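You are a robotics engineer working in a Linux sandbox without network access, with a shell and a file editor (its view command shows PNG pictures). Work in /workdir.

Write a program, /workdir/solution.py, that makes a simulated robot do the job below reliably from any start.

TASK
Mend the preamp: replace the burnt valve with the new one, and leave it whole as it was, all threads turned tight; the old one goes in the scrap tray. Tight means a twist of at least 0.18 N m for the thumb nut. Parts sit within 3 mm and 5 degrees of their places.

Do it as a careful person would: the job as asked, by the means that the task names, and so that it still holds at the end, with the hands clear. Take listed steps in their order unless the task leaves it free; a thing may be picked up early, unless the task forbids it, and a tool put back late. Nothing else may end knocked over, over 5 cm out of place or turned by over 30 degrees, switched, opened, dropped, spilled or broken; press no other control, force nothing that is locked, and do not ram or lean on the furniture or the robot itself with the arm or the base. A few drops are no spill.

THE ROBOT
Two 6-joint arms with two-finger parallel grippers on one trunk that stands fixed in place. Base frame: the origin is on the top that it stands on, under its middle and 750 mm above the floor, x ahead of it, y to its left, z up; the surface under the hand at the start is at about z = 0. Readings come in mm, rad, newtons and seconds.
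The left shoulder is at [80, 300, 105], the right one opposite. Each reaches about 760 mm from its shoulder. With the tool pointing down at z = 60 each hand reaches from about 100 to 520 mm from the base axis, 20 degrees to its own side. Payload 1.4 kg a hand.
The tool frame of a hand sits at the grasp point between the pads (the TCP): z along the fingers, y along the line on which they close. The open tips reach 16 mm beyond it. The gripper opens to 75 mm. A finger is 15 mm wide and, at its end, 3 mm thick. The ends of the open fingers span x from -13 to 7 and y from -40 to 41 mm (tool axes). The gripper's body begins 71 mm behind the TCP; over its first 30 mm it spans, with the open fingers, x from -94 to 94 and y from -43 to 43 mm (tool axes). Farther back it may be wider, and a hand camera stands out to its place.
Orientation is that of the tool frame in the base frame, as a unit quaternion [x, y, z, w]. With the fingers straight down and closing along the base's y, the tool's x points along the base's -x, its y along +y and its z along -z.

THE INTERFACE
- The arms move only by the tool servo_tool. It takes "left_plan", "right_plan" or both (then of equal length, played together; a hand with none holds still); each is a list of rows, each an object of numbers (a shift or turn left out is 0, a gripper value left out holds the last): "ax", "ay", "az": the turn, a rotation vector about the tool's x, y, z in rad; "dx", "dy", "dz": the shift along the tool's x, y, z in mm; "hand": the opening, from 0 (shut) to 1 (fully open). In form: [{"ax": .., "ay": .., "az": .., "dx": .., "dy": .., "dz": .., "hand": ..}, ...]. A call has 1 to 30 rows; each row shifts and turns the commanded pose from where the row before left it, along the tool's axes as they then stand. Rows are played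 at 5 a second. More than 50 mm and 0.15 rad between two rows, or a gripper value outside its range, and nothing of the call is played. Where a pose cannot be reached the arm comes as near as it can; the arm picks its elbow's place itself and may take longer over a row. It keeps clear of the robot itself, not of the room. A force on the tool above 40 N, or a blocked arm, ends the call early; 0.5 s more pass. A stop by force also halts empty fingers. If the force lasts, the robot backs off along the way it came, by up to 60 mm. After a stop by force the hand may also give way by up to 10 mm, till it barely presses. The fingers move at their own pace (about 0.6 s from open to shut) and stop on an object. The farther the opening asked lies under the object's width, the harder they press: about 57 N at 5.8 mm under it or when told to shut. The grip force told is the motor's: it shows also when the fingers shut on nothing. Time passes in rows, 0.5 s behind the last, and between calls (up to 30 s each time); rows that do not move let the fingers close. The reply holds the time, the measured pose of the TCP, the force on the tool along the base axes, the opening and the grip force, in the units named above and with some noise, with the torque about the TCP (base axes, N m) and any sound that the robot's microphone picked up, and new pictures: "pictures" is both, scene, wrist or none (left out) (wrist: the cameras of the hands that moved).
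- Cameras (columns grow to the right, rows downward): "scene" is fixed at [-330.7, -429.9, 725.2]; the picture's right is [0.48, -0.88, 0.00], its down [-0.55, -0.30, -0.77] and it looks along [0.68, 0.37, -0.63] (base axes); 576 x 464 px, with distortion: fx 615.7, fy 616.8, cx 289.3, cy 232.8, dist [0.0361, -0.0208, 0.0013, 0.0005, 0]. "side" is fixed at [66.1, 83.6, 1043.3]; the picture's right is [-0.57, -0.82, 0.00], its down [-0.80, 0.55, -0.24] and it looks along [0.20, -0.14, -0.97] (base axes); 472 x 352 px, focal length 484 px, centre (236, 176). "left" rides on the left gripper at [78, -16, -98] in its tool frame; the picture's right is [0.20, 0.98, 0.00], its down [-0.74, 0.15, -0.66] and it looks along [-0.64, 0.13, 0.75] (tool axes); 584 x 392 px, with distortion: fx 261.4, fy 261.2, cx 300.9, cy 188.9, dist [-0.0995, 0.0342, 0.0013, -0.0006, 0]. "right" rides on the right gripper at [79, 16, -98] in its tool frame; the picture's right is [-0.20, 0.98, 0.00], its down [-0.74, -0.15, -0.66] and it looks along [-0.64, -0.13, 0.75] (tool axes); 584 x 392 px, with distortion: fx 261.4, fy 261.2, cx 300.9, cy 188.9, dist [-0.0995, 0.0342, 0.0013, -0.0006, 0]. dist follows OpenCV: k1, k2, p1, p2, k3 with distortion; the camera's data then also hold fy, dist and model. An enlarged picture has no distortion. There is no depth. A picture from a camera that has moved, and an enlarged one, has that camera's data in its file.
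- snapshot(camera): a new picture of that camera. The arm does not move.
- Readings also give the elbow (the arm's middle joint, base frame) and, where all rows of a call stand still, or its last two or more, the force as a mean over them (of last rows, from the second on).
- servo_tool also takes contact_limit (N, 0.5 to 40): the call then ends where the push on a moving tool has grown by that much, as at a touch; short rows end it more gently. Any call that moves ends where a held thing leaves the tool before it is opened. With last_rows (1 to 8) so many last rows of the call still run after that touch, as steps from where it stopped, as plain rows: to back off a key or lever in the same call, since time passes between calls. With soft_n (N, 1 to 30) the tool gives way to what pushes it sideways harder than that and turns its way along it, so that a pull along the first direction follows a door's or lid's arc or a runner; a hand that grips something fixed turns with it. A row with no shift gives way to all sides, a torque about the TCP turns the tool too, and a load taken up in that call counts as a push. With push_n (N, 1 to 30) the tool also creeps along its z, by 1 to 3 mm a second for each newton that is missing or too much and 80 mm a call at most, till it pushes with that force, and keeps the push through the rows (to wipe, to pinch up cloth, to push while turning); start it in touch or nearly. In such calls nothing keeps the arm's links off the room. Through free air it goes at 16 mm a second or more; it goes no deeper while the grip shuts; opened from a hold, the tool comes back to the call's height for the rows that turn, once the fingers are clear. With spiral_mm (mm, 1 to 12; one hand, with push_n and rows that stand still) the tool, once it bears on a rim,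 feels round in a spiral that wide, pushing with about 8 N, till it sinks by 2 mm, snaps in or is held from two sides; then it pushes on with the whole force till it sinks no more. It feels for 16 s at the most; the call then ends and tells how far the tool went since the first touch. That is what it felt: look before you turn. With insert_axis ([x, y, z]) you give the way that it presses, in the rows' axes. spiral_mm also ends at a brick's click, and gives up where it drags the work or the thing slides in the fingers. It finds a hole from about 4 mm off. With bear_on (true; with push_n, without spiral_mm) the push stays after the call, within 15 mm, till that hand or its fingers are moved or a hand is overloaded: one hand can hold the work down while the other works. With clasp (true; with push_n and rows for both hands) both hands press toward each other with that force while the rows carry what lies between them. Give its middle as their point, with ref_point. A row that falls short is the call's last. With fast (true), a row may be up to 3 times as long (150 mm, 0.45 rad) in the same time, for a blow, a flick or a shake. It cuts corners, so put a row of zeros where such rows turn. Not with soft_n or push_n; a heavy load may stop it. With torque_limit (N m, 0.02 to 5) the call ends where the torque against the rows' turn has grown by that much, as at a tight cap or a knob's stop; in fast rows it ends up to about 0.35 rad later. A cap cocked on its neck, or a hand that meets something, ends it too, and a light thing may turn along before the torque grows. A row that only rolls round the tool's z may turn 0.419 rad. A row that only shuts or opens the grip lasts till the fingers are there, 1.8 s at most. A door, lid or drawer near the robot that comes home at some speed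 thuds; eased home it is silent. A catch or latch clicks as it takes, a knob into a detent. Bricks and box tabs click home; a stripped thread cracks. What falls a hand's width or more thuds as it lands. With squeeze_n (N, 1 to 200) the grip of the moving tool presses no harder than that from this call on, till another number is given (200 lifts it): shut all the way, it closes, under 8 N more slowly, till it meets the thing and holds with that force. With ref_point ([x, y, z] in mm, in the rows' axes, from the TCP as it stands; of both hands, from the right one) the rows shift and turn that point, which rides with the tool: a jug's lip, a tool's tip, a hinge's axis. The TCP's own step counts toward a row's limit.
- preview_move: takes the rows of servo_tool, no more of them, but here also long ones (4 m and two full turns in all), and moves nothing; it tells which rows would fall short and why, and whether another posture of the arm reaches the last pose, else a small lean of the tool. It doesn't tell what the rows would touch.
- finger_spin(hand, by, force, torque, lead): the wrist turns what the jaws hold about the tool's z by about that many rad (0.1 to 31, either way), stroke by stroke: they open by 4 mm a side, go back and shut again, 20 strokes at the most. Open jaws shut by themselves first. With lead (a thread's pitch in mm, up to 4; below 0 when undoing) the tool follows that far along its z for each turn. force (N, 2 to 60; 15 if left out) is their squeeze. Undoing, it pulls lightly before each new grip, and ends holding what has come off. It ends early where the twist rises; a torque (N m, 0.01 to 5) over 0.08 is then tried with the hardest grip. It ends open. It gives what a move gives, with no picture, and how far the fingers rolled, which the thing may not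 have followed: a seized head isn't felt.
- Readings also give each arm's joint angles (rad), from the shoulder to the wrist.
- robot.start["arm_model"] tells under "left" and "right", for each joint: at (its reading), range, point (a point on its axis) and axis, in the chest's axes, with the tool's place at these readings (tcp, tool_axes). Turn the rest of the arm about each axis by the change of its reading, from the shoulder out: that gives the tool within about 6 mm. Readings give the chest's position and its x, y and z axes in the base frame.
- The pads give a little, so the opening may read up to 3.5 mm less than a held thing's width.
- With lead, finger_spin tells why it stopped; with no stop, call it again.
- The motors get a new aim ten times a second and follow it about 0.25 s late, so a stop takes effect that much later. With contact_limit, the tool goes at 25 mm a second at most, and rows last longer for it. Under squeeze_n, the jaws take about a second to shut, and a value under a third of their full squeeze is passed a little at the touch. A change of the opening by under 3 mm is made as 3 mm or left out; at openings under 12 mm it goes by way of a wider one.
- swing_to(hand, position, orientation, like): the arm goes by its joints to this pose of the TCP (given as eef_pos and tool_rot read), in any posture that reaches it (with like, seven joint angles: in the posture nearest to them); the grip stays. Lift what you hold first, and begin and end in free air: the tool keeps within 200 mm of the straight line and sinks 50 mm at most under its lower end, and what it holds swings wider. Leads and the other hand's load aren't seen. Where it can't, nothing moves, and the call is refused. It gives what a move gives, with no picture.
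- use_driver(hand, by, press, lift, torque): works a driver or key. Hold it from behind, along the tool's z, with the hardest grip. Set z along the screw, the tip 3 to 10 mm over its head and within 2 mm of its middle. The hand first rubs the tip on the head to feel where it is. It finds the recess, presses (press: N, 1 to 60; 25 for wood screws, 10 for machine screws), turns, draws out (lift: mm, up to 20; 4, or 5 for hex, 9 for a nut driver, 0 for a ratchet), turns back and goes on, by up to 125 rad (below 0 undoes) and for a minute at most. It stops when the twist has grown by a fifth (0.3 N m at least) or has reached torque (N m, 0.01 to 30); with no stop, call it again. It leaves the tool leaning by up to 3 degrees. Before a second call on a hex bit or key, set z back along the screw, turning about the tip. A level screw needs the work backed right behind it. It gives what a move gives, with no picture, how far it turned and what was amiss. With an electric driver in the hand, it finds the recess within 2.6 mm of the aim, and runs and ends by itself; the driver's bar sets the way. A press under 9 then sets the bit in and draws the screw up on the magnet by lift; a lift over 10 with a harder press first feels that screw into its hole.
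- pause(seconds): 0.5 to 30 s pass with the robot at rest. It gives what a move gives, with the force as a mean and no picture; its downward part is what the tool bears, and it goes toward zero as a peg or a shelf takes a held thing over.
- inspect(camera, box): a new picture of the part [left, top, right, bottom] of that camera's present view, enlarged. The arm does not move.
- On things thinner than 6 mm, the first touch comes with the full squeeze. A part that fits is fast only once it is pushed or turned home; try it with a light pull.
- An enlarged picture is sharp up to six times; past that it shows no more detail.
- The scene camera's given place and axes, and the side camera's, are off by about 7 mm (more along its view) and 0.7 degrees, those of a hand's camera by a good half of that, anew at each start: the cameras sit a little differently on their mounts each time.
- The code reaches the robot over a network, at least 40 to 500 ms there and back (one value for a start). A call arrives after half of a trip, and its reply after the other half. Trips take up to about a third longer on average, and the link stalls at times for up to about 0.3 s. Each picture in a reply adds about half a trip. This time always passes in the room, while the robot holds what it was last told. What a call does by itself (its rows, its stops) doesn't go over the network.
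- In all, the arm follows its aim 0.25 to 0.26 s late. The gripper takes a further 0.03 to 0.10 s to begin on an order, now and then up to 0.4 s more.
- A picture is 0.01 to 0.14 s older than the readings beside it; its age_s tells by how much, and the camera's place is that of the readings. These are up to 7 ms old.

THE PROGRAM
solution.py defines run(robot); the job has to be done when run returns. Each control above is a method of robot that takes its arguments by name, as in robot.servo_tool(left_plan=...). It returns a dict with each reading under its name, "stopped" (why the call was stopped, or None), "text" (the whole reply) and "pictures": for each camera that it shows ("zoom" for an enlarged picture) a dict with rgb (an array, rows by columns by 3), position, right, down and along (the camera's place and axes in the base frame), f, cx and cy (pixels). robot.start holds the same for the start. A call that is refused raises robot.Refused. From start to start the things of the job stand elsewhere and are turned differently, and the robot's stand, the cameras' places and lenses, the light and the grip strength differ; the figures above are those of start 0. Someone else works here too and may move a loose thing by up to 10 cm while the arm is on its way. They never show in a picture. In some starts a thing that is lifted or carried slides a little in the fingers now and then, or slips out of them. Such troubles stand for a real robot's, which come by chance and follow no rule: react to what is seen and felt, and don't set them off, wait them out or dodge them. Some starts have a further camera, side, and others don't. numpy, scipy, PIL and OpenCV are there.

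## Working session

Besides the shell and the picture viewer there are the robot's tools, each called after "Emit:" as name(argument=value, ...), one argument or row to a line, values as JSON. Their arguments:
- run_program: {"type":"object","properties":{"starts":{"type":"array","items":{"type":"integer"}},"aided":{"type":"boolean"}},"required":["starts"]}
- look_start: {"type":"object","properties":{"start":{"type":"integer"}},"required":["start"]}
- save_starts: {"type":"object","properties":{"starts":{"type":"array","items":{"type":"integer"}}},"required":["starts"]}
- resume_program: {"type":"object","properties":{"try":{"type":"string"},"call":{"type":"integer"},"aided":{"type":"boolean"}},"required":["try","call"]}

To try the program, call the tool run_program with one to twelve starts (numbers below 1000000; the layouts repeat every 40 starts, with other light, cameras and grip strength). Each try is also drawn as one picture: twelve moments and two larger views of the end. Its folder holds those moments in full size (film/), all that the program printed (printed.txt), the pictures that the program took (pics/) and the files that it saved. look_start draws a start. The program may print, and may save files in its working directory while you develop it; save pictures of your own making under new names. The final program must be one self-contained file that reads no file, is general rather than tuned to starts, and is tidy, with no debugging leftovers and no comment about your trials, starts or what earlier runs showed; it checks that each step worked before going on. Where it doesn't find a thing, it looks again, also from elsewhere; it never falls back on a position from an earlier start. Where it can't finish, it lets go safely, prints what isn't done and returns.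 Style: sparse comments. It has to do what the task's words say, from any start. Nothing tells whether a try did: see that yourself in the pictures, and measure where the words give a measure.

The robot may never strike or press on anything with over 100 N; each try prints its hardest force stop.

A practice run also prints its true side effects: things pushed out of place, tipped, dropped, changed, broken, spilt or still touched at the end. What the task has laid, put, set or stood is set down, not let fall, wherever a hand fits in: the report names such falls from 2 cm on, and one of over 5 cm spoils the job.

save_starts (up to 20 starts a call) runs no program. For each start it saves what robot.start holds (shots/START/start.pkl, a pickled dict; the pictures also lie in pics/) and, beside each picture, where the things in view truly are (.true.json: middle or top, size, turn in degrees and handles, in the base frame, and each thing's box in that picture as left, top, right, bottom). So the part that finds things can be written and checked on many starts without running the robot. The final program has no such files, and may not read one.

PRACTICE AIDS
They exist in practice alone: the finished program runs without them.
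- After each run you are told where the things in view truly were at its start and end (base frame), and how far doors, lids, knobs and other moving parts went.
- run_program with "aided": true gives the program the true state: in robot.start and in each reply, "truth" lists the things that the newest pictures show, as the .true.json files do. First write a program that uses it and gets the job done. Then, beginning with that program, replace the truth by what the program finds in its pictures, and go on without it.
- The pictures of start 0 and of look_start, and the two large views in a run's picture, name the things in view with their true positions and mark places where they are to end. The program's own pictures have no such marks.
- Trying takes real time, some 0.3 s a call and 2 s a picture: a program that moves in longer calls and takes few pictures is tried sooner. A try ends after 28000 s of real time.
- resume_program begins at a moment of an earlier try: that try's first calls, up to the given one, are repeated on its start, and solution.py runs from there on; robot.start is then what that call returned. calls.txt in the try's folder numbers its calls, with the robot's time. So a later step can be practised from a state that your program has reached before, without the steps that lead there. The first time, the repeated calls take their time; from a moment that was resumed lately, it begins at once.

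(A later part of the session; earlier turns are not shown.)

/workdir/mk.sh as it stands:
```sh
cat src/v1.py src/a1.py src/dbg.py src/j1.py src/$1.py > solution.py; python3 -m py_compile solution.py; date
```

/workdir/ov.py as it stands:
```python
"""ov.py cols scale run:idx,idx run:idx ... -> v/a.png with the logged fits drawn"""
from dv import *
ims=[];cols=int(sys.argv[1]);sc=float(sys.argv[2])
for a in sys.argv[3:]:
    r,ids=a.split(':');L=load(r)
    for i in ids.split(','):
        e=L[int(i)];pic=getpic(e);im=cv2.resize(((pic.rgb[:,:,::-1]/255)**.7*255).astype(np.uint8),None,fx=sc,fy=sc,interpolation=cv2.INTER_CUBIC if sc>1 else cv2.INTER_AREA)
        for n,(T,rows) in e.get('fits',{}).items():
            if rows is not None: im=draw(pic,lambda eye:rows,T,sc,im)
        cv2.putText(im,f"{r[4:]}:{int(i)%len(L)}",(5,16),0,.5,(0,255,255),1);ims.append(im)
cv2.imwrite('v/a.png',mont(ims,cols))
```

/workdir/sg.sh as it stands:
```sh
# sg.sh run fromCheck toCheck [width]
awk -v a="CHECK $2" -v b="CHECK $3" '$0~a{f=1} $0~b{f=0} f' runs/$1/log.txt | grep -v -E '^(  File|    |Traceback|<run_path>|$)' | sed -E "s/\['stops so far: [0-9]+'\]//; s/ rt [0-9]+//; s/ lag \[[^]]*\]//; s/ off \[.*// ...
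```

```bash
cd /workdir && sh mk.sh e7 && cat sm.py
```

```text
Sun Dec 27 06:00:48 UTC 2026
import sys,glob,re
for d in sorted(glob.glob('runs/%s_*'%sys.argv[1])):
    t=open(d+'/log.txt').read().split('\n');ph='start';out=[];feel=[];ex=[]
    for l in t:
        if l.startswith('CHECK'):ph=l.split()[1]
        elif l.startswith(('TROUBLE','SLIP','poor')):ex.append(ph+':'+l[:70].replace('TROUBLE ',''))
        elif 'heard: ' in l and 'snap' not in l:ex.append(ph+':'+re.search(r"heard: [^']*",l).group(0))
        elif l.startswith('feel'):feel.append(('|' if l.split()[1]=='0' else '')+l.split()[1])
        elif l.startswith('pull'):out.append('pull%.1f'%float(l.split()[1]))
        elif l.startswith('cage ends'):out.append('ends'+re.sub(r'\s+',' ',l[9:]))
        elif l.startswith('tighten'):v=l[9:-1].split();out.append('T%d:%s'%(len(v)-1,v[-1]))
        elif l.startswith('push'):out.append('push'+l.split()[1])
    print(d[9:],'feel',' '.join(feel),' '.join(out))
    for e in ex[:int(sys.argv[2]) if len(sys.argv)>2 else 8]:print('     ',e)
```

Emit:
run_program(
  starts=[501,504,507,510,513,517,523,528,533,538,542,547],
)

```text
start 501: the program ran to its end; ended at 967 s after 447 calls; force stops 0; side effects: none; picture: runs/042_start501/film.png
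truly, at the start (base frame, mm): preamp middle [263.0, -155.0, 64.0], turned -94.0 degrees; valve cage middle [266.0, -115.0, 75.0], turned -94.0 degrees; valve middle [267.0, -90.0, 73.0], turned -94.0 degrees; valve middle [283.0, 202.0, 42.0], turned -97.0 degrees; thumb nut middle [270.0, -55.0, 121.0], turned -94.0 degrees; thumb nut middle [262.0, -176.0, 121.0], turned -94.0 degrees; burnt valve middle [264.0, -141.0, 73.0], turned -94.0 degrees; scrap tray inside top [305.0, -370.0, 4.0], turned -90.0 degrees; green plug middle [452.0, 309.0, 7.0], turned -90.0 degrees; red lead middle [334.0, 329.0, 4.0]; green plug middle [452.0, 349.0, 7.0], turned -90.0 degrees; blue lead middle [334.0, 389.0, 4.0]; scrap tray middle [305.0, -370.0, 15.0], turned -90.0 degrees; valve holder middle [283.0, 202.0, 10.0], turned -97.0 degrees; red plug middle [242.0, 309.0, 7.0], turned -90.0 degrees; green lead middle [545.0, 329.0, 4.0]
truly, at the end (base frame, mm): preamp middle [263.0, -155.0, 64.0], turned -94.0 degrees; valve cage middle [266.0, -115.0, 75.0], turned -94.0 degrees; valve middle [267.0, -89.0, 73.0], turned -94.0 degrees; valve middle [264.0, -141.0, 73.0], turned -93.0 degrees; thumb nut middle [270.0, -55.0, 121.0], turned -82.0 degrees; thumb nut middle [261.0, -176.0, 121.0], turned -88.0 degrees; burnt valve middle [308.0, -370.0, 19.0], turned 75.0 degrees; scrap tray inside top [305.0, -370.0, 4.0], turned -90.0 degrees; red plug middle [242.0, 349.0, 7.0], turned -90.0 degrees; blue plug middle [242.0, 369.0, 7.0], turned -90.0 degrees; red plug middle [242.0, 309.0, 7.0], turned -90.0 degrees; scrap tray middle [305.0, -370.0, 15.0], turned -90.0 degrees; blue plug middle [242.0, 409.0, 7.0], turned -90.0 degrees; yellow plug middle [242.0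, 429.0, 7.0], turned -90.0 degrees; red lead middle [334.0, 329.0, 4.0]; blue lead middle [334.0, 389.0, 4.0]
The preamp is mended.

start 504: the program ran to its end; ended at 924 s after 466 calls; force stops 0; side effects: none; picture: runs/042_start504/film.png
truly, at the start (base frame, mm): preamp middle [247.0, -145.0, 64.0], turned -97.0 degrees; valve cage middle [252.0, -106.0, 75.0], turned -97.0 degrees; valve middle [255.0, -80.0, 73.0], turned -97.0 degrees; valve middle [287.0, 193.0, 42.0], turned -62.0 degrees; thumb nut middle [259.0, -45.0, 121.0], turned -97.0 degrees; thumb nut middle [244.0, -166.0, 121.0], turned -97.0 degrees; burnt valve middle [248.0, -131.0, 73.0], turned -97.0 degrees; scrap tray inside top [310.0, -376.0, 4.0], turned -92.0 degrees; green plug middle [452.0, 309.0, 7.0], turned -90.0 degrees; red lead middle [334.0, 329.0, 4.0]; green plug middle [452.0, 349.0, 7.0], turned -90.0 degrees; blue lead middle [334.0, 389.0, 4.0]; scrap tray middle [310.0, -376.0, 15.0], turned -92.0 degrees; valve holder middle [287.0, 193.0, 10.0], turned -62.0 degrees; red plug middle [242.0, 309.0, 7.0], turned -90.0 degrees; red plug middle [242.0, 349.0, 7.0], turned -90.0 degrees
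truly, at the end (base frame, mm): preamp middle [246.0, -145.0, 64.0], turned -97.0 degrees; valve cage middle [252.0, -105.0, 75.0], turned -97.0 degrees; valve middle [255.0, -80.0, 73.0], turned -97.0 degrees; valve middle [248.0, -131.0, 73.0], turned -97.0 degrees; thumb nut middle [259.0, -45.0, 121.0], turned 107.0 degrees; thumb nut middle [244.0, -166.0, 121.0], turned -90.0 degrees; burnt valve middle [314.0, -377.0, 19.0], turned 73.0 degrees; scrap tray inside top [310.0, -376.0, 4.0], turned -92.0 degrees; red plug middle [242.0, 349.0, 7.0], turned -90.0 degrees; blue plug middle [242.0, 369.0, 7.0], turned -90.0 degrees; red plug middle [242.0, 309.0, 7.0], turned -90.0 degrees; scrap tray middle [310.0, -376.0, 15.0], turned -92.0 degrees; blue plug middle [242.0, 409.0, 7.0], turned -90.0 degrees; red lead middle [334.0, 329.0, 4.0]; yellow plug middle [242.0, 429.0, 7.0], turned -90.0 degrees; blue lead middle [334.0, 389.0, 4.0]
The preamp is mended.

start 507: the program ran to its end; ended at 838 s after 444 calls; force stops 0; side effects: none; picture: runs/042_start507/film.png
truly, at the start (base frame, mm): preamp middle [256.0, -142.0, 64.0], turned -93.0 degrees; valve cage middle [259.0, -102.0, 75.0], turned -93.0 degrees; valve middle [260.0, -76.0, 73.0], turned -93.0 degrees; valve middle [281.0, 239.0, 42.0], turned -78.0 degrees; thumb nut middle [262.0, -41.0, 121.0], turned -93.0 degrees; thumb nut middle [255.0, -163.0, 121.0], turned -93.0 degrees; burnt valve middle [257.0, -128.0, 73.0], turned -93.0 degrees; scrap tray inside top [262.0, -364.0, 4.0], turned -100.0 degrees; green plug middle [452.0, 309.0, 7.0], turned -90.0 degrees; red lead middle [334.0, 329.0, 4.0]; green plug middle [452.0, 349.0, 7.0], turned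 -90.0 degrees; blue lead middle [334.0, 389.0, 4.0]; valve holder middle [281.0, 239.0, 10.0], turned -78.0 degrees; red plug middle [242.0, 309.0, 7.0], turned -90.0 degrees; green lead middle [545.0, 329.0, 4.0]; scrap tray middle [262.0, -364.0, 15.0], turned -100.0 degrees
truly, at the end (base frame, mm): preamp middle [256.0, -142.0, 64.0], turned -93.0 degrees; valve cage middle [259.0, -101.0, 75.0], turned -93.0 degrees; valve middle [260.0, -76.0, 73.0], turned -93.0 degrees; valve middle [257.0, -128.0, 73.0], turned -92.0 degrees; thumb nut middle [262.0, -41.0, 121.0], turned -80.0 degrees; thumb nut middle [255.0, -163.0, 121.0], turned -86.0 degrees; burnt valve middle [266.0, -366.0, 19.0], turned 64.0 degrees; scrap tray inside top [262.0, -364.0, 4.0], turned -100.0 degrees; red plug middle [242.0, 349.0, 7.0], turned -90.0 degrees; blue plug middle [242.0, 369.0, 7.0], turned -90.0 degrees; scrap tray middle [262.0, -364.0, 15.0], turned -100.0 degrees; red plug middle [242.0, 309.0, 7.0], turned -90.0 degrees; blue plug middle [242.0, 409.0, 7.0], turned -90.0 degrees; red lead middle [334.0, 329.0, 4.0]; blue lead middle [334.0, 389.0, 4.0]; yellow plug middle [242.0, 429.0, 7.0], turned -90.0 degrees
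The preamp is mended.

start 510: the program ran to its end; ended at 1089 s after 495 calls; force stops 0; side effects: none; picture: runs/042_start510/film.png
truly, at the start (base frame, mm): preamp middle [289.0, -138.0, 64.0], turned -102.0 degrees; valve cage middle [298.0, -99.0, 75.0], turned -102.0 degrees; valve middle [303.0, -74.0, 73.0], turned -102.0 degrees; valve middle [283.0, 193.0, 42.0], turned -64.0 degrees; thumb nut middle [310.0, -39.0, 121.0], turned -102.0 degrees; thumb nut middle [285.0, -159.0, 121.0], turned -102.0 degrees; burnt valve middle [292.0, -125.0, 73.0], turned -102.0 degrees; scrap tray inside top [316.0, -365.0, 4.0], turned -92.0 degrees; green plug middle [452.0, 309.0, 7.0], turned -90.0 degrees; red lead middle [334.0, 329.0, 4.0]; green plug middle [452.0, 349.0, 7.0], turned -90.0 degrees; scrap tray middle [316.0, -365.0, 15.0], turned -92.0 degrees; blue lead middle [334.0, 389.0, 4.0]; red plug middle [242.0, 309.0, 7.0], turned -90.0 degrees; valve holder middle [283.0, 193.0, 10.0], turned -64.0 degrees; green lead middle [545.0, 329.0, 4.0]
truly, at the end (base frame, mm): preamp middle [289.0, -138.0, 64.0], turned -102.0 degrees; valve cage middle [298.0, -99.0, 75.0], turned -102.0 degrees; valve middle [303.0, -74.0, 73.0], turned -102.0 degrees; valve middle [292.0, -124.0, 73.0], turned -101.0 degrees; thumb nut middle [310.0, -39.0, 121.0], turned -13.0 degrees; thumb nut middle [285.0, -159.0, 121.0], turned -163.0 degrees; burnt valve middle [320.0, -366.0, 19.0], turned -75.0 degrees; scrap tray inside top [316.0, -365.0, 4.0], turned -92.0 degrees; red plug middle [242.0, 349.0, 7.0], turned -90.0 degrees; blue plug middle [242.0, 369.0, 7.0], turned -90.0 degrees; red plug middle [242.0, 309.0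, 7.0], turned -90.0 degrees; scrap tray middle [316.0, -365.0, 15.0], turned -92.0 degrees; blue plug middle [242.0, 409.0, 7.0], turned -90.0 degrees; yellow plug middle [242.0, 429.0, 7.0], turned -90.0 degrees; red lead middle [334.0, 329.0, 4.0]; blue lead middle [334.0, 389.0, 4.0]
The preamp is mended.

start 513: the program ran to its end; ended at 871 s after 455 calls; force stops 0; side effects: none; picture: runs/042_start513/film.png
truly, at the start (base frame, mm): preamp middle [280.0, -143.0, 64.0], turned -73.0 degrees; valve cage middle [268.0, -104.0, 75.0], turned -73.0 degrees; valve middle [271.0, 242.0, 42.0], turned -101.0 degrees; thumb nut middle [250.0, -46.0, 121.0], turned -73.0 degrees; thumb nut middle [286.0, -163.0, 121.0], turned -73.0 degrees; scrap tray inside top [300.0, -368.0, 4.0], turned -90.0 degrees; green plug middle [452.0, 309.0, 7.0], turned -90.0 degrees; red lead middle [334.0, 329.0, 4.0]; green plug middle [452.0, 349.0, 7.0], turned -90.0 degrees; blue lead middle [334.0, 389.0, 4.0]; scrap tray middle [300.0, -368.0, 15.0], turned -90.0 degrees; valve holder middle [271.0, 242.0, 10.0], turned -101.0 degrees; red plug middle [242.0, 309.0, 7.0], turned -90.0 degrees; green lead middle [545.0, 329.0, 4.0]; red plug middle [242.0, 349.0, 7.0], turned -90.0 degrees; blue plug middle [242.0, 369.0, 7.0], turned -90.0 degrees
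truly, at the end (base frame, mm): preamp middle [280.0, -143.0, 64.0], turned -73.0 degrees; valve cage middle [269.0, -105.0, 75.0], turned -73.0 degrees; valve middle [261.0, -79.0, 73.0], turned -73.0 degrees; valve middle [276.0, -129.0, 73.0], turned -73.0 degrees; thumb nut middle [250.0, -46.0, 121.0], turned -60.0 degrees; thumb nut middle [286.0, -163.0, 121.0], turned -83.0 degrees; burnt valve middle [305.0, -367.0, 19.0], turned 75.0 degrees; scrap tray inside top [300.0, -368.0, 4.0], turned -90.0 degrees; red plug middle [242.0, 349.0, 7.0], turned -90.0 degrees; blue plug middle [242.0, 369.0, 7.0], turned -90.0 degrees; scrap tray middle [300.0, -368.0, 15.0], turned -90.0 degrees; red plug middle [242.0, 309.0, 7.0], turned -90.0 degrees; blue plug middle [242.0, 409.0, 7.0], turned -90.0 degrees; yellow plug middle [242.0, 429.0, 7.0], turned -90.0 degrees; red lead middle [334.0, 329.0, 4.0]; blue lead middle [334.0, 389.0, 4.0]
The preamp is mended.

start 517: the program ran to its end; ended at 991 s after 463 calls; force stops 0; side effects: none; picture: runs/042_start517/film.png
truly, at the start (base frame, mm): preamp middle [233.0, -149.0, 64.0], turned -84.0 degrees; valve cage middle [229.0, -110.0, 75.0], turned -84.0 degrees; valve middle [278.0, 232.0, 42.0], turned -67.0 degrees; thumb nut middle [222.0, -49.0, 121.0], turned -84.0 degrees; thumb nut middle [236.0, -170.0, 121.0], turned -84.0 degrees; scrap tray inside top [312.0, -371.0, 4.0], turned -86.0 degrees; green plug middle [452.0, 309.0, 7.0], turned -90.0 degrees; red lead middle [334.0, 329.0, 4.0]; green plug middle [452.0, 349.0, 7.0], turned -90.0 degrees; blue lead middle [334.0, 389.0, 4.0]; scrap tray middle [312.0, -371.0, 15.0], turned -86.0 degrees; valve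 holder middle [278.0, 232.0, 10.0], turned -67.0 degrees; red plug middle [242.0, 309.0, 7.0], turned -90.0 degrees; green lead middle [545.0, 329.0, 4.0]; red plug middle [242.0, 349.0, 7.0], turned -90.0 degrees; blue plug middle [242.0, 369.0, 7.0], turned -90.0 degrees
truly, at the end (base frame, mm): preamp middle [233.0, -149.0, 64.0], turned -84.0 degrees; valve cage middle [230.0, -109.0, 75.0], turned -84.0 degrees; valve middle [226.0, -84.0, 73.0], turned -84.0 degrees; valve middle [232.0, -135.0, 73.0], turned -82.0 degrees; thumb nut middle [222.0, -49.0, 121.0], turned -83.0 degrees; thumb nut middle [235.0, -170.0, 121.0], turned -74.0 degrees; burnt valve middle [315.0, -369.0, 20.0], turned 79.0 degrees; scrap tray inside top [312.0, -371.0, 4.0], turned -86.0 degrees; red plug middle [242.0, 349.0, 7.0], turned -90.0 degrees; blue plug middle [242.0, 369.0, 7.0], turned -90.0 degrees; red plug middle [242.0, 309.0, 7.0], turned -90.0 degrees; scrap tray middle [312.0, -371.0, 15.0], turned -86.0 degrees; blue plug middle [242.0, 409.0, 7.0], turned -90.0 degrees; red lead middle [334.0, 329.0, 4.0]; yellow plug middle [242.0, 429.0, 7.0], turned -90.0 degrees; blue lead middle [334.0, 389.0, 4.0]
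The preamp is mended.

start 523: the program ran to its end; ended at 957 s after 438 calls; force stops 0; side effects: none; picture: runs/042_start523/film.png
truly, at the start (base frame, mm): preamp middle [272.0, -189.0, 64.0], turned -111.0 degrees; valve cage middle [286.0, -152.0, 75.0], turned -111.0 degrees; valve middle [295.0, -127.0, 73.0], turned -111.0 degrees; valve middle [308.0, 163.0, 42.0], turned -74.0 degrees; thumb nut middle [308.0, -95.0, 121.0], turned -111.0 degrees; thumb nut middle [264.0, -209.0, 121.0], turned -111.0 degrees; burnt valve middle [277.0, -176.0, 73.0], turned -111.0 degrees; scrap tray inside top [280.0, -422.0, 4.0], turned -90.0 degrees; green plug middle [452.0, 299.0, 7.0], turned -90.0 degrees; red lead middle [334.0, 279.0, 4.0]; green plug middle [452.0, 259.0, 7.0], turned -90.0 degrees; blue lead middle [334.0, 339.0, 4.0]; yellow lead middle [334.0, 399.0, 4.0]; scrap tray middle [280.0, -422.0, 15.0], turned -90.0 degrees; red plug middle [242.0, 299.0, 7.0], turned -90.0 degrees; blue plug middle [242.0, 319.0, 7.0], turned -90.0 degrees
truly, at the end (base frame, mm): preamp middle [271.0, -189.0, 64.0], turned -111.0 degrees; valve cage middle [287.0, -151.0, 75.0], turned -111.0 degrees; valve middle [295.0, -127.0, 73.0], turned -111.0 degrees; valve middle [276.0, -176.0, 73.0], turned -110.0 degrees; thumb nut middle [308.0, -95.0, 121.0], turned 92.0 degrees; thumb nut middle [264.0, -209.0, 121.0], turned -104.0 degrees; burnt valve middle [283.0, -423.0, 19.0], turned 74.0 degrees; scrap tray inside top [280.0, -422.0, 4.0], turned -90.0 degrees; blue plug middle [242.0, 359.0, 7.0], turned -90.0 degrees; blue plug middle [242.0, 319.0, 7.0], turned -90.0 degrees; yellow plug middle [242.0, 379.0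, 7.0], turned -90.0 degrees; red plug middle [242.0, 299.0, 7.0], turned -90.0 degrees; blue lead middle [334.0, 339.0, 4.0]; yellow plug middle [242.0, 419.0, 7.0], turned -90.0 degrees; scrap tray middle [280.0, -422.0, 15.0], turned -90.0 degrees; yellow lead middle [334.0, 399.0, 4.0]
The preamp is mended.

start 528: the program ran to its end; ended at 982 s after 444 calls; force stops 0; side effects: none; picture: runs/042_start528/film.png
truly, at the start (base frame, mm): preamp middle [275.0, -154.0, 64.0], turned -88.0 degrees; valve cage middle [274.0, -114.0, 75.0], turned -88.0 degrees; valve middle [273.0, -88.0, 73.0], turned -88.0 degrees; valve middle [301.0, 227.0, 42.0], turned -95.0 degrees; thumb nut middle [272.0, -53.0, 121.0], turned -88.0 degrees; thumb nut middle [276.0, -175.0, 121.0], turned -88.0 degrees; burnt valve middle [274.0, -140.0, 73.0], turned -88.0 degrees; scrap tray inside top [300.0, -368.0, 4.0], turned -90.0 degrees; green plug middle [452.0, 309.0, 7.0], turned -90.0 degrees; red lead middle [334.0, 329.0, 4.0]; green plug middle [452.0, 349.0, 7.0], turned -90.0 degrees; valve holder middle [301.0, 227.0, 10.0], turned -95.0 degrees; blue lead middle [334.0, 389.0, 4.0]; scrap tray middle [300.0, -368.0, 15.0], turned -90.0 degrees; red plug middle [242.0, 309.0, 7.0], turned -90.0 degrees; red plug middle [242.0, 349.0, 7.0], turned -90.0 degrees
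truly, at the end (base frame, mm): preamp middle [275.0, -154.0, 64.0], turned -88.0 degrees; valve cage middle [274.0, -114.0, 75.0], turned -88.0 degrees; valve middle [273.0, -88.0, 73.0], turned -88.0 degrees; valve middle [274.0, -140.0, 73.0], turned -89.0 degrees; thumb nut middle [272.0, -53.0, 121.0], turned -81.0 degrees; thumb nut middle [276.0, -175.0, 121.0], turned -83.0 degrees; burnt valve middle [304.0, -366.0, 20.0], turned 75.0 degrees; scrap tray inside top [300.0, -368.0, 4.0], turned -90.0 degrees; red plug middle [242.0, 349.0, 7.0], turned -90.0 degrees; blue plug middle [242.0, 369.0, 7.0], turned -90.0 degrees; red plug middle [242.0, 309.0, 7.0], turned -90.0 degrees; scrap tray middle [300.0, -368.0, 15.0], turned -90.0 degrees; blue plug middle [242.0, 409.0, 7.0], turned -90.0 degrees; red lead middle [334.0, 329.0, 4.0]; yellow plug middle [242.0, 429.0, 7.0], turned -90.0 degrees; blue lead middle [334.0, 389.0, 4.0]
The preamp is mended.

start 533: the program ran to its end; ended at 1051 s after 527 calls; force stops 0; side effects: none; picture: runs/042_start533/film.png
truly, at the start (base frame, mm): preamp middle [278.0, -143.0, 64.0], turned -99.0 degrees; valve cage middle [285.0, -104.0, 75.0], turned -99.0 degrees; valve middle [289.0, -78.0, 73.0], turned -99.0 degrees; valve middle [287.0, 205.0, 42.0], turned -74.0 degrees; thumb nut middle [294.0, -43.0, 121.0], turned -99.0 degrees; thumb nut middle [275.0, -164.0, 121.0], turned -99.0 degrees; burnt valve middle [281.0, -129.0, 73.0], turned -99.0 degrees; green plug middle [452.0, 309.0, 7.0], turned -90.0 degrees; red lead middle [334.0, 329.0, 4.0]; green plug middle [452.0, 349.0, 7.0], turned -90.0 degrees; blue lead middle [334.0, 389.0, 4.0]; scrap tray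 middle [300.0, -368.0, 15.0], turned -90.0 degrees; valve holder middle [287.0, 205.0, 10.0], turned -74.0 degrees; red plug middle [242.0, 309.0, 7.0], turned -90.0 degrees; green lead middle [545.0, 329.0, 4.0]; red plug middle [242.0, 349.0, 7.0], turned -90.0 degrees
truly, at the end (base frame, mm): preamp middle [278.0, -143.0, 64.0], turned -99.0 degrees; valve cage middle [285.0, -103.0, 75.0], turned -99.0 degrees; valve middle [289.0, -78.0, 73.0], turned -99.0 degrees; valve middle [281.0, -129.0, 73.0], turned -98.0 degrees; thumb nut middle [294.0, -43.0, 121.0], turned -95.0 degrees; thumb nut middle [275.0, -164.0, 121.0], turned -91.0 degrees; burnt valve middle [318.0, -368.0, 19.0], turned 75.0 degrees; scrap tray inside top [300.0, -368.0, 4.0], turned -90.0 degrees; red plug middle [242.0, 349.0, 7.0], turned -90.0 degrees; blue plug middle [242.0, 369.0, 7.0], turned -90.0 degrees; red plug middle [242.0, 309.0, 7.0], turned -90.0 degrees; scrap tray middle [300.0, -368.0, 15.0], turned -90.0 degrees; blue plug middle [242.0, 409.0, 7.0], turned -90.0 degrees; red lead middle [334.0, 329.0, 4.0]; blue lead middle [334.0, 389.0, 4.0]; yellow plug middle [242.0, 429.0, 7.0], turned -90.0 degrees
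The preamp is mended.

start 538: the program ran to its end; ended at 834 s after 450 calls; force stops 0; side effects: none; picture: runs/042_start538/film.png
truly, at the start (base frame, mm): preamp middle [258.0, -150.0, 64.0], turned -95.0 degrees; valve cage middle [261.0, -110.0, 75.0], turned -95.0 degrees; valve middle [263.0, -85.0, 73.0], turned -95.0 degrees; valve middle [318.0, 233.0, 42.0], turned -96.0 degrees; thumb nut middle [266.0, -50.0, 121.0], turned -95.0 degrees; thumb nut middle [256.0, -171.0, 121.0], turned -95.0 degrees; burnt valve middle [259.0, -136.0, 73.0], turned -95.0 degrees; scrap tray inside top [300.0, -368.0, 4.0], turned -90.0 degrees; green plug middle [452.0, 309.0, 7.0], turned -90.0 degrees; red lead middle [334.0, 329.0, 4.0]; green plug middle [452.0, 349.0, 7.0], turned -90.0 degrees; valve holder middle [318.0, 233.0, 10.0], turned -96.0 degrees; blue lead middle [334.0, 389.0, 4.0]; scrap tray middle [300.0, -368.0, 15.0], turned -90.0 degrees; red plug middle [242.0, 309.0, 7.0], turned -90.0 degrees; red plug middle [242.0, 349.0, 7.0], turned -90.0 degrees
truly, at the end (base frame, mm): preamp middle [258.0, -150.0, 64.0], turned -95.0 degrees; valve cage middle [261.0, -110.0, 75.0], turned -94.0 degrees; valve middle [263.0, -84.0, 73.0], turned -95.0 degrees; valve middle [259.0, -136.0, 73.0], turned -95.0 degrees; thumb nut middle [266.0, -50.0, 121.0], turned -86.0 degrees; thumb nut middle [256.0, -171.0, 121.0], turned -82.0 degrees; burnt valve middle [306.0, -368.0, 19.0], turned 75.0 degrees; scrap tray inside top [300.0, -368.0, 4.0], turned -90.0 degrees; red plug middle [242.0, 349.0, 7.0], turned -90.0 degrees; blue plug middle [242.0, 369.0, 7.0], turned -90.0 degrees; red plug middle [242.0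, 309.0, 7.0], turned -90.0 degrees; scrap tray middle [300.0, -368.0, 15.0], turned -90.0 degrees; blue plug middle [242.0, 409.0, 7.0], turned -90.0 degrees; yellow plug middle [242.0, 429.0, 7.0], turned -90.0 degrees; red lead middle [334.0, 329.0, 4.0]; blue lead middle [334.0, 389.0, 4.0]
The preamp is mended.

start 542: the program ran to its end; ended at 831 s after 425 calls; force stops 0; side effects: none; picture: runs/042_start542/film.png
truly, at the start (base frame, mm): preamp middle [261.0, -148.0, 64.0], turned -76.0 degrees; valve cage middle [251.0, -109.0, 75.0], turned -76.0 degrees; valve middle [245.0, -84.0, 73.0], turned -76.0 degrees; valve middle [277.0, 214.0, 42.0], turned -64.0 degrees; thumb nut middle [236.0, -50.0, 121.0], turned -76.0 degrees; thumb nut middle [266.0, -169.0, 121.0], turned -76.0 degrees; burnt valve middle [258.0, -135.0, 73.0], turned -76.0 degrees; scrap tray inside top [283.0, -373.0, 4.0], turned -87.0 degrees; green plug middle [452.0, 309.0, 7.0], turned -90.0 degrees; red lead middle [334.0, 329.0, 4.0]; green plug middle [452.0, 349.0, 7.0], turned -90.0 degrees; blue lead middle [334.0, 389.0, 4.0]; valve holder middle [277.0, 214.0, 10.0], turned -64.0 degrees; scrap tray middle [283.0, -373.0, 15.0], turned -87.0 degrees; red plug middle [242.0, 309.0, 7.0], turned -90.0 degrees; red plug middle [242.0, 349.0, 7.0], turned -90.0 degrees
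truly, at the end (base frame, mm): preamp middle [261.0, -148.0, 64.0], turned -76.0 degrees; valve cage middle [252.0, -109.0, 75.0], turned -76.0 degrees; valve middle [245.0, -84.0, 73.0], turned -76.0 degrees; valve middle [258.0, -135.0, 73.0], turned -76.0 degrees; thumb nut middle [236.0, -50.0, 121.0], turned -62.0 degrees; thumb nut middle [266.0, -169.0, 121.0], turned -58.0 degrees; burnt valve middle [286.0, -373.0, 19.0], turned 78.0 degrees; scrap tray inside top [283.0, -373.0, 4.0], turned -87.0 degrees; red plug middle [242.0, 349.0, 7.0], turned -90.0 degrees; blue plug middle [242.0, 369.0, 7.0], turned -90.0 degrees; red plug middle [242.0, 309.0, 7.0], turned -90.0 degrees; scrap tray middle [283.0, -373.0, 15.0], turned -87.0 degrees; blue plug middle [242.0, 409.0, 7.0], turned -90.0 degrees; yellow plug middle [242.0, 429.0, 7.0], turned -90.0 degrees; red lead middle [334.0, 329.0, 4.0]; blue lead middle [334.0, 389.0, 4.0]
The preamp is mended.

start 547: the program ran to its end; ended at 1060 s after 475 calls; force stops 0; side effects: none; picture: runs/042_start547/film.png
truly, at the start (base frame, mm): preamp middle [256.0, -142.0, 64.0], turned -93.0 degrees; valve cage middle [259.0, -102.0, 75.0], turned -93.0 degrees; valve middle [281.0, 239.0, 42.0], turned -78.0 degrees; thumb nut middle [262.0, -41.0, 121.0], turned -93.0 degrees; thumb nut middle [255.0, -163.0, 121.0], turned -93.0 degrees; scrap tray inside top [262.0, -364.0, 4.0], turned -100.0 degrees; green plug middle [452.0, 309.0, 7.0], turned -90.0 degrees; red lead middle [334.0, 329.0, 4.0]; green plug middle [452.0, 349.0, 7.0], turned -90.0 degrees; blue lead middle [334.0, 389.0, 4.0]; valve holder middle [281.0, 239.0, 10.0], turned -78.0 degrees; red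 plug middle [242.0, 309.0, 7.0], turned -90.0 degrees; green lead middle [545.0, 329.0, 4.0]; scrap tray middle [262.0, -364.0, 15.0], turned -100.0 degrees; red plug middle [242.0, 349.0, 7.0], turned -90.0 degrees; blue plug middle [242.0, 369.0, 7.0], turned -90.0 degrees
truly, at the end (base frame, mm): preamp middle [256.0, -142.0, 64.0], turned -93.0 degrees; valve cage middle [259.0, -101.0, 75.0], turned -93.0 degrees; valve middle [260.0, -76.0, 73.0], turned -93.0 degrees; valve middle [257.0, -128.0, 73.0], turned -92.0 degrees; thumb nut middle [262.0, -41.0, 121.0], turned 116.0 degrees; thumb nut middle [255.0, -163.0, 121.0], turned -48.0 degrees; burnt valve middle [266.0, -366.0, 19.0], turned 64.0 degrees; scrap tray inside top [262.0, -364.0, 4.0], turned -100.0 degrees; red plug middle [242.0, 349.0, 7.0], turned -90.0 degrees; blue plug middle [242.0, 369.0, 7.0], turned -90.0 degrees; scrap tray middle [262.0, -364.0, 15.0], turned -100.0 degrees; red plug middle [242.0, 309.0, 7.0], turned -90.0 degrees; blue plug middle [242.0, 409.0, 7.0], turned -90.0 degrees; red lead middle [334.0, 329.0, 4.0]; blue lead middle [334.0, 389.0, 4.0]; yellow plug middle [242.0, 429.0, 7.0], turned -90.0 degrees
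The preamp is mended.
```

```bash
cd /workdir; python3 sm.py 042 8
```

```text
start501 feel |0 |0 |0 |0 pushTrue ends [0.71 0.38] pull0.2 T7:0.37 pull0.3 T5:0.33
      open:heard: pop
      open:poor 0.53 50
start504 feel |0 |0 |0 |0 pushTrue ends [0.03 0.17] pull0.3 T6:0.43 pull0.4 T7:0.49
      open:heard: pop
start507 feel |0 |0 |0 |0 pushTrue ends [0.76 0.8 ] pull0.3 T8:0.34 pull0.5 T5:0.58
      open:heard: pop
start510 feel |0 |0 |0 2 |0 2 pushTrue ends [ 0.14 -0.04] pull0.4 T5:0.37 pull0.6 T8:0.41
      open:heard: pop
      tight1:Trouble('the thumb nut is not where it was')
start513 feel |0 2 |0 |0 |0 pushTrue ends [0.02 0.46] pull0.4 T4:0.4 pull0.7 T5:0.41
      open:heard: pop
start517 feel |0 |0 |0 2 |0 pushTrue ends [0.47 0.93] pull0.4 T10:0.38 pull0.4 T10:0.56
      open:heard: pop
start523 feel |0 |0 |0 |0 pushTrue ends [ 0.13 -0.6 ] pull0.5 T6:0.35 pull0.7 T6:0.57
      open:heard: pop
start528 feel |0 |0 2 |0 2 |0 pushTrue ends [0.1 0.02] pull-0.1 T7:0.52 pull0.7 T4:0.41
      open:heard: pop
start533 feel |0 |0 2 3.5 5 |0 2 3.5 5 |0 2 3.5 5 |0 2 3.5 5 |0 |0 |0 pushTrue ends [0.8 0.7] pull0.9 T4:0.34 pull0.0 T4:0.39
      open:heard: pop
      plugged:Trouble('the cage does not go in')
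      plugged:Trouble('a thing slipped out of the fingers')
      plugged:SLIP cage [172.28  73.25 130.09]
start538 feel |0 |0 |0 2 |0 pushTrue ends [0.7 0.62] pull0.5 T9:0.36 pull0.1 T4:0.44
      open:heard: pop
start542 feel |0 |0 |0 |0 pushTrue ends [0.54 0.82] pull0.7 T3:0.33 pull0.4 T3:0.42
      open:heard: pop
start547 feel |0 |0 |0 |0 pushTrue ends [0.63 0.64] pull0.3 T5:0.39 pull0.4 T4:0.44
      open:heard: pop
      tight1:Trouble('the thumb nut is not where it was')
```

```bash
cd /workdir && sh sg.sh 042_start533 plugged caged 165 | head -110
```

```text
CHECK plugged call 209
choose 0 [0. 0. 0.3]
travel left [270. 345. 160.] height 162 gap 17
 210 left_=20 t 424.4 [268.7 347.6 156.2] F [-0.3 0.9 0.6] T [ 0. -0.01 0.01] w 40.2 0.1 
miss 4.8
travel right [167.24 74.77 115. ] height 155 gap 15
 211 right=20 t 429.7 [166.4 74.5 115.5] F [0.3 3.8 1.2] T [-0.05 0.03 -0.01] w 74.9 0.1 
miss 1.0
see cage right 58 0.99 83 [166.52 74.33 -0. ] -104.79 tool in it [ 1.84 0.55 110.53]
 213 right=1 t 430.8 [166.5 73.1 112. ] F [ 0.9 3.5 -0.2] T [-0.06 0.04 -0.08] w 74.9 0.1 
miss 3.2
 214 right=9 t 433.2 [164.3 74. 47.8] F [ 0.2 -0.1 1.2] T [-0.01 -0.02 0.04] w 74.9 0.0 
miss 2.9
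see cage right 59 1.00 80 [163.64 73.51 -0. ] -104.72 tool in it [ 0.15 -0.02 49.17]
 216 right=12 t 436.5 [163.8 73.5 47.5] F [0.3 0.1 0.1] T [-0.05 0. -0.01] w 74.9 0.0 
settle 1.5
 217 right=12 t 439.5 [164. 73.1 45.3] F [ 0.6 -1. -1.3] T [ 0. -0.01 0. ] w 74.9 0.1 
settle 0.9
 218 right=1 squee=40 t 441.1 [164.1 72.1 45.2] F [2.3 1.9 0.4] T [-0.12 0.01 0.02] w 55.8 35.9 
in hand cage 60 10 1.00 58 [ 1.71 0.43 44.38] axis [-5.65 -0.49]
 220 right=7 t 443.3 [163.8 71. 57.9] F [ 0. 0.5 -3.3] T [ 0.01 -0.03 -0.01] w 55.8 36.8 
vantage [ 250. -380. 191.96] 37.202736070226244 0.08704504305794714
travel right [ 250. -380. 191.96] height 188 gap 17
 221 right=22 t 450.5 [ 248.4 -381.4 188.8] F [-0.5 0.9 -2.3] T [-0.02 0. -0.03] w 55.8 36.7 
miss 3.8
scan ['0.96/276', '0.58/163', '0.35/88', '0.45/69', '0.35/97', '0.42/55']
seek preamp right 61 0.96 276 [ 285.77 -137.06 -0. ] -99.0532955889692
travel right [292.22 -99.32 186.38] height 192 gap 14
 223 right=12 t 457.4 [290.1 -99. 184.7] F [-0.9 -1.1 -1.9] T [ 0. 0.02 -0.02] w 55.8 36.4 
miss 2.7
in hand cage 62 10 1.00 61 [ 1.23 0.62 49.16] axis [-4.77 -0.86]
 225 right=12 t 460.6 [292.4 -99.3 185.6] F [ 0.5 -0.3 -1.9] T [-0.05 0. -0.01] w 55.8 36.2 
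settle 1.5
 226 right=6 t 462.6 [291.8 -98.6 169.2] F [ 1.6 0.5 -1. ] T [ 0.02 0.01 -0.01] w 55.8 36.0 
 227 right=7 t 464.7 [293.4 -98.5 143.6] F [-0.2 0.9 -1.4] T [-0.01 -0.02 -0.02] w 55.8 36.0 
see preamp right 63 1.00 36 [ 287.34 -134.54 -0. ] -98.89 tool in it [-41.25 1.97 138.19]
in hand cage 64 10 1.00 62 [ 1.27 0.56 49.24] axis [-5.13 -0.68]
 230 right=9 t 467.9 [294.4 -96.1 105.8] F [ 0.6 0.9 -1. ] T [-0.01 0.02 -0.03] w 55.8 36.6 
miss 0.6
see preamp right 65 1.00 37 [ 287.42 -134.74 0. ] -99.01 tool in it [-38.91 0.65 105.46]
in hand cage 66 10 0.98 61 [ 1.27 0.56 49.22] axis [-5.14 -0.56]
align [-0.12 0.2 -0.26] [ 0.14 -0.06 0.25]
 233 right=6 t 470.4 [294. -96. 103.4] F [1.1 2.7 9.1] T [-0.15 0.06 0.02] w 55.8 36.2 
feel 0 [-0.91 0.09 2.64]
 234 right=13 t 473.6 [295.6 -96.3 103.4] F [-0.7 -2. 2.6] T [ 0.22 -0.07 -0.01] w 55.8 36.0 
feel 2 [-1.21 2.65 2.73]
 235 right=19 t 478.1 [294.3 -95.8 103.4] F [-1.5 -1.6 0.9] T [ 0.24 -0.07 0.03] w 55.8 36.2 
feel 3.5 [-1.61 1.44 2.73]
 236 right=27 t 484.1 [292.5 -95.8 103. ] F [-1.5 -0.9 2.3] T [ 0.24 -0.04 0.02] w 55.8 36.9 
feel 5 [-1.39 -0.61 2.31]
 237 right=1 t 484.9 [292.6 -98. 105. ] F [-1.1 -1. -3. ] T [-0.01 -0.03 -0.01] w 55.8 36.5 
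miss 2.1
see preamp right 67 1.00 38 [ 287.32 -135.51 0. ] -99.18 tool in it [-36.49 -0.72 104.66]
in hand cage 68 10 1.00 64 [ 1.33 0.5 49.09] axis [-5.75 -0.32]
align [ 3.08 -1.01 -0.94] [ 0.25 -1.05 0.15]
 240 right=1 t 486.4 [294.8 -96.3 105.2] F [-1.4 -2.2 -3.7] T [-0.02 0.02 -0.03] w 55.8 36.0 
miss 1.4
 241 right=12 t 489.4 [295.4 -96.4 104.4] F [-0.2 0.4 -1.8] T [-0.01 0.04 0.01] w 55.8 35.8 
settle 2.1
 242 right=12 t 492.4 [293.9 -98.6 105.4] F [-0.2 -0.7 -1.1] T [-0.03 -0.03 -0.01] w 55.8 36.2 
settle 1.3
 243 right=12 t 495.4 [293.8 -98.3 105.3] F [ 0.1 -0.8 -1.3] T [ 0. 0.01 -0.01] w 55.8 35.9 
settle 1.1
see preamp right 69 1.00 38 [ 287.32 -135.71 0. ] -99.21 tool in it [-37.5 0.11 104.86]
in hand cage 70 10 1.00 64 [ 1.34 0.47 49.13] axis [-5.75 -0.29]
align [ 1.36 -0.54 -0.77] [-0.22 -0.24 -0.1 ]
 246 right=1 t 497.1 [293.7 -96.7 105.5] F [ 0. 0. -2.9] T [0.03 0.03 0. ] w 55.8 36.5 
miss 0.9
 247 right=12 t 500.1 [293.7 -97.6 105.9] F [-0.4 0.5 -2.2] T [ 0. -0.02 0.02] w 55.8 36.3 
settle 0.4
see preamp right 71 1.00 37 [ 287.19 -135.81 -0. ] -99.13 tool in it [-38.53 0.68 105.99]
in hand cage 72 10 1.00 64 [ 1.34 0.47 49.11] axis [-5.75 -0.25]
align [0.13 0.35 0.38] [ 0.16 -0. -0.08]
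 250 right=6 t 502.7 [293.9 -97.7 102.2] F [0.6 1.3 7.9] T [-0.16 0.07 0. ] w 55.8 36.1 
feel 0 [-0.04 0.34 1.62]
 251 right=13 t 505.9 [295.5 -97.9 102.3] F [-1.5 -0.8 0.4] T [-0.09 -0.05 -0.04] w 55.8 36.5 
feel 2 [-0.82 2.75 1.75]
 252 right=19 t 510.3 [294.4 -96.8 103. ] F [-1. -2.1 1. ] T [ 0.2 -0.1 0. ] w 55.8 36.2 
feel 3.5 [-1.65 1.67 2.42]
 253 right=26 t 516.1 [290.6 -98. 102.5] F [-1.8 -1.3 0.8] T [ 0.18 -0.08 -0.02] w 55.8 36.1 
feel 5 [ 0.2 -2.4 1.92]
 254 right=2 t 517.2 [293.8 -97.9 105.3] F [-1.5 -1. -2.2] T [-0.04 -0.02 -0.02] w 55.8 36.5 
miss 0.4
see preamp right 73 1.00 37 [ 287.23 -135.8 -0. ] -99.14 tool in it [-38.5 0.2 105.17]
in hand cage 74 10 1.00 66 [ 1.42 0.44 49. ] axis [-6.95 -0.22]
align [ 1.01 -0.16 -0.35] [ 0.1 -1.08 0.28]
 257 right=1 t 518.7 [294.8 -97.8 105.1] F [ 1. 1.3 -1.1] T [-0.01 0. 0.02] w 55.8 36.3 
miss 1.1
 258 right=12 t 521.7 [292.7 -98. 105.5] F [ 1.3 -0.3 -0.5] T [0. 0.05 0.01] w 55.8 35.5 
settle 1.2
 259 right=12 t 524.7 [294.5 -98.1 105.9] F [ 0.5 0.4 -1.5] T [-0.02 -0.01 -0.02] w 55.8 36.2 
settle 0.9
 260 right=12 t 527.7 [294.6 -97.4 106.3] F [ 0.1 -0.3 -1.3] T [ 0.03 -0.01 -0.01] w 55.8 36.3 
settle 1.3
see preamp right 75 1.00 37 [ 287.3 -135.64 0. ] -99.14 tool in it [-39.17 1.31 106.07]
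in hand cage 76 10 1.00 66 [ 1.43 0.44 49. ] axis [-6.94 -0.2 ]
align [-0.76 0.91 0.58] [0.04 0.2 0.02]
 263 right=1 t 529.3 [292.9 -98. 104.5] F [ 1.1 0.1 -2.1] T [-0.04 -0.02 0.03] w 55.8 36.4 
miss 1.5
 264 right=12 t 532.3 [294. -97.7 105.6] F [ 0.3 -0.4 -3.6] T [0. 0. 0.01] w 55.8 35.5 
settle 0.1
see preamp right 77 1.00 37 [ 287.26 -135.6 0. ] -99.10 tool in it [-38.65 0.7 105.88]
in hand cage 78 10 1.00 66 [ 1.42 0.45 48.99] axis [-6.94 -0.23]
align [-0.18 0.1 0.39] [-0.17 0.14 0.22]
 267 right=6 t 534.9 [294.7 -96.8 102.5] F [1.1 1.9 8.1] T [-0.15 0.06 -0.04] w 55.8 36.4 
feel 0 [-1.25 1.33 1.97]
 268 right=13 t 538.2 [296.3 -96.3 102.5] F [ 0. -0.9 0.8] T [ 0.12 0.02 -0.02] w 55.8 36.6 
feel 2 [-2.76 3.56 2.06]
 269 right=20 t 542.8 [292.8 -97.8 102.2] F [-1.2 -0.8 2.1] T [ 0.12 -0.08 -0.03] w 55.8 36.3 
feel 3.5 [-0.61 0.01 1.79]
```

```bash
cd /workdir && sh sg.sh 042_start533 plugged caged 150 | tail -n +111 | grep -v "^ *[0-9]* right=\|^settle\|^miss" | head -70; python3 ov.py 3 1.1 042_start533:60,62,65,66,77,78
```

```text
feel 5 [-1.33 -1.81 1.54]
see preamp right 79 1.00 37 [ 287.33 -135.44 -0. ] -99.09 tool in it [-39.32 0.69 106.13]
in hand cage 80 10 0.99 68 [ 1.52 0.42 48.84] axis [-8.29 -0.14]
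align [0.15 0.29 0.77] [ 0.03 -1.15 0.29]
feel 0 [-2.11 1.27 1.53]
feel 2 [-2.1 3.11 1.77]
feel 3.5 [-0.43 -0.1 1.49]
feel 5 [-0.5 -2.28 1.25]
spot cage [165. 75.] 74.34755574169623 gap 33.441495461911956
travel right [164.99 73.43 78.84] height 189 gap 14
in hand cage 81 10 0.99 79 [ 1.62 0.38 48.62] axis [-9.8 -0.03]
see cage right 82 0.95 78 [168.25 76.85 0. ] -105.35 tool in it [ 0.72 -0.1 110.15]
TROUBLE Trouble('the cage does not go in')
 TRUTH []
choose 2 [0. 0. 0.]
travel right [168.25 76.85 115. ] height 139 gap 22
see cage right 83 0.96 79 [170.82 77.11 0. ] -105.59 tool in it [ 1.37 -4.23 111.21]
see cage right 84 0.99 78 [169.99 74.91 -0. ] -105.56 tool in it [-0.96 -0.38 45.77]
in hand cage 85 10 1.00 64 [ 0.15 0.31 45.08] axis [-9.1 -0. ]
vantage [ 320. -340. 196.43] 51.27866905231255 0.07264193743203973
travel right [ 320. -340. 196.43] height 192 gap 19
 304 secon=1 t 610.6 [172.2 71.7 175.1] F [ 0.4 -0.4 0.2] T [ 0.02 0. -0.01] w 0.0 46.1 
TROUBLE Trouble('a thing slipped out of the fingers')
SLIP cage [172.28 73.25 130.09]
 TRUTH []
vantage [145. 20. 165.] 75.11204020089575 0.6788782090901943
travel right [145. 20. 165.] height 176 gap 33
scan ['0.92/144', '0.57/79', '0.33/34', '0.46/71', '0.92/143', '0.35/49']
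scan ['0.58/64', '0.57/52', '0.53/72', '0.23/30', '0.24/25', '0.59/45']
scan ['0.42/34', '0.26/27', '0.51/34', '0.40/19', '0.41/42', '0.58/22']
seek cage 86 0.92 144 [187.73 84.62 0.72] [ 0.2 -0.05 -101.25]
choose 2 [0. 0. 0.]
travel right [186.8 84.39 115. ] height 141 gap 22
see cage right 87 0.95 76 [188.32 85.27 -0. ] -101.53 tool in it [ 1.19 -0.93 120.88]
see cage right 88 0.99 93 [187.93 84.51 0. ] -101.53 tool in it [-1.11 -0.27 47.96]
in hand cage 89 10 1.00 63 [ 0.58 0.37 45.96] axis [-8.98 0.29]
vantage [ 320. -380. 197.36] 42.92358971513839 0.07970886892316531
travel right [ 320. -380. 197.36] height 190 gap 17
scan ['0.95/252', '0.53/131', '0.28/95', '0.26/80', '0.49/86', '0.31/84']
seek preamp right 90 0.95 252 [ 288.54 -140.66 0. ] -99.05323070961826
travel right [ 295.11 -101.79 187.96] height 192 gap 14
in hand cage 91 10 1.00 76 [-0.13 0.38 52.21] axis [-7.77 0.02]
see preamp right 92 1.00 35 [ 289.01 -140.32 0. ] -99.06 tool in it [-38.18 1.25 144.57]
in hand cage 93 10 0.97 74 [-0.11 0.33 52.3 ] axis [-7.76 0.24]
see preamp right 94 1.00 36 [ 289.09 -140.45 0. ] -99.11 tool in it [-40.21 0.02 109.06]
in hand cage 95 10 0.95 72 [-0.13 0.38 52.28] axis [-7.79 0.05]
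align [-0.01 -0.4 0.28] [-0.03 -0.08 -0.03]
feel 0 [ 0.48 -0.78 -7.56]
see preamp right 96 1.00 38 [ 289.05 -140.53 -0. ] -99.09 tool in it [-39.06 -0.01 91.62]
cage at [-39.81 0.4 37.22]
cage at [-40.32 0.11 36.87]
see preamp right 97 1.00 73 [ 289.94 -141.56 0. ] -99.14 tool in it [-41.56 1.45 146.27]
measure cage 97 1.00 78 [-39.73 0.42 36.75] [-0.23 -0.05 -0. ]
cage ends [0.8 0.7]
```

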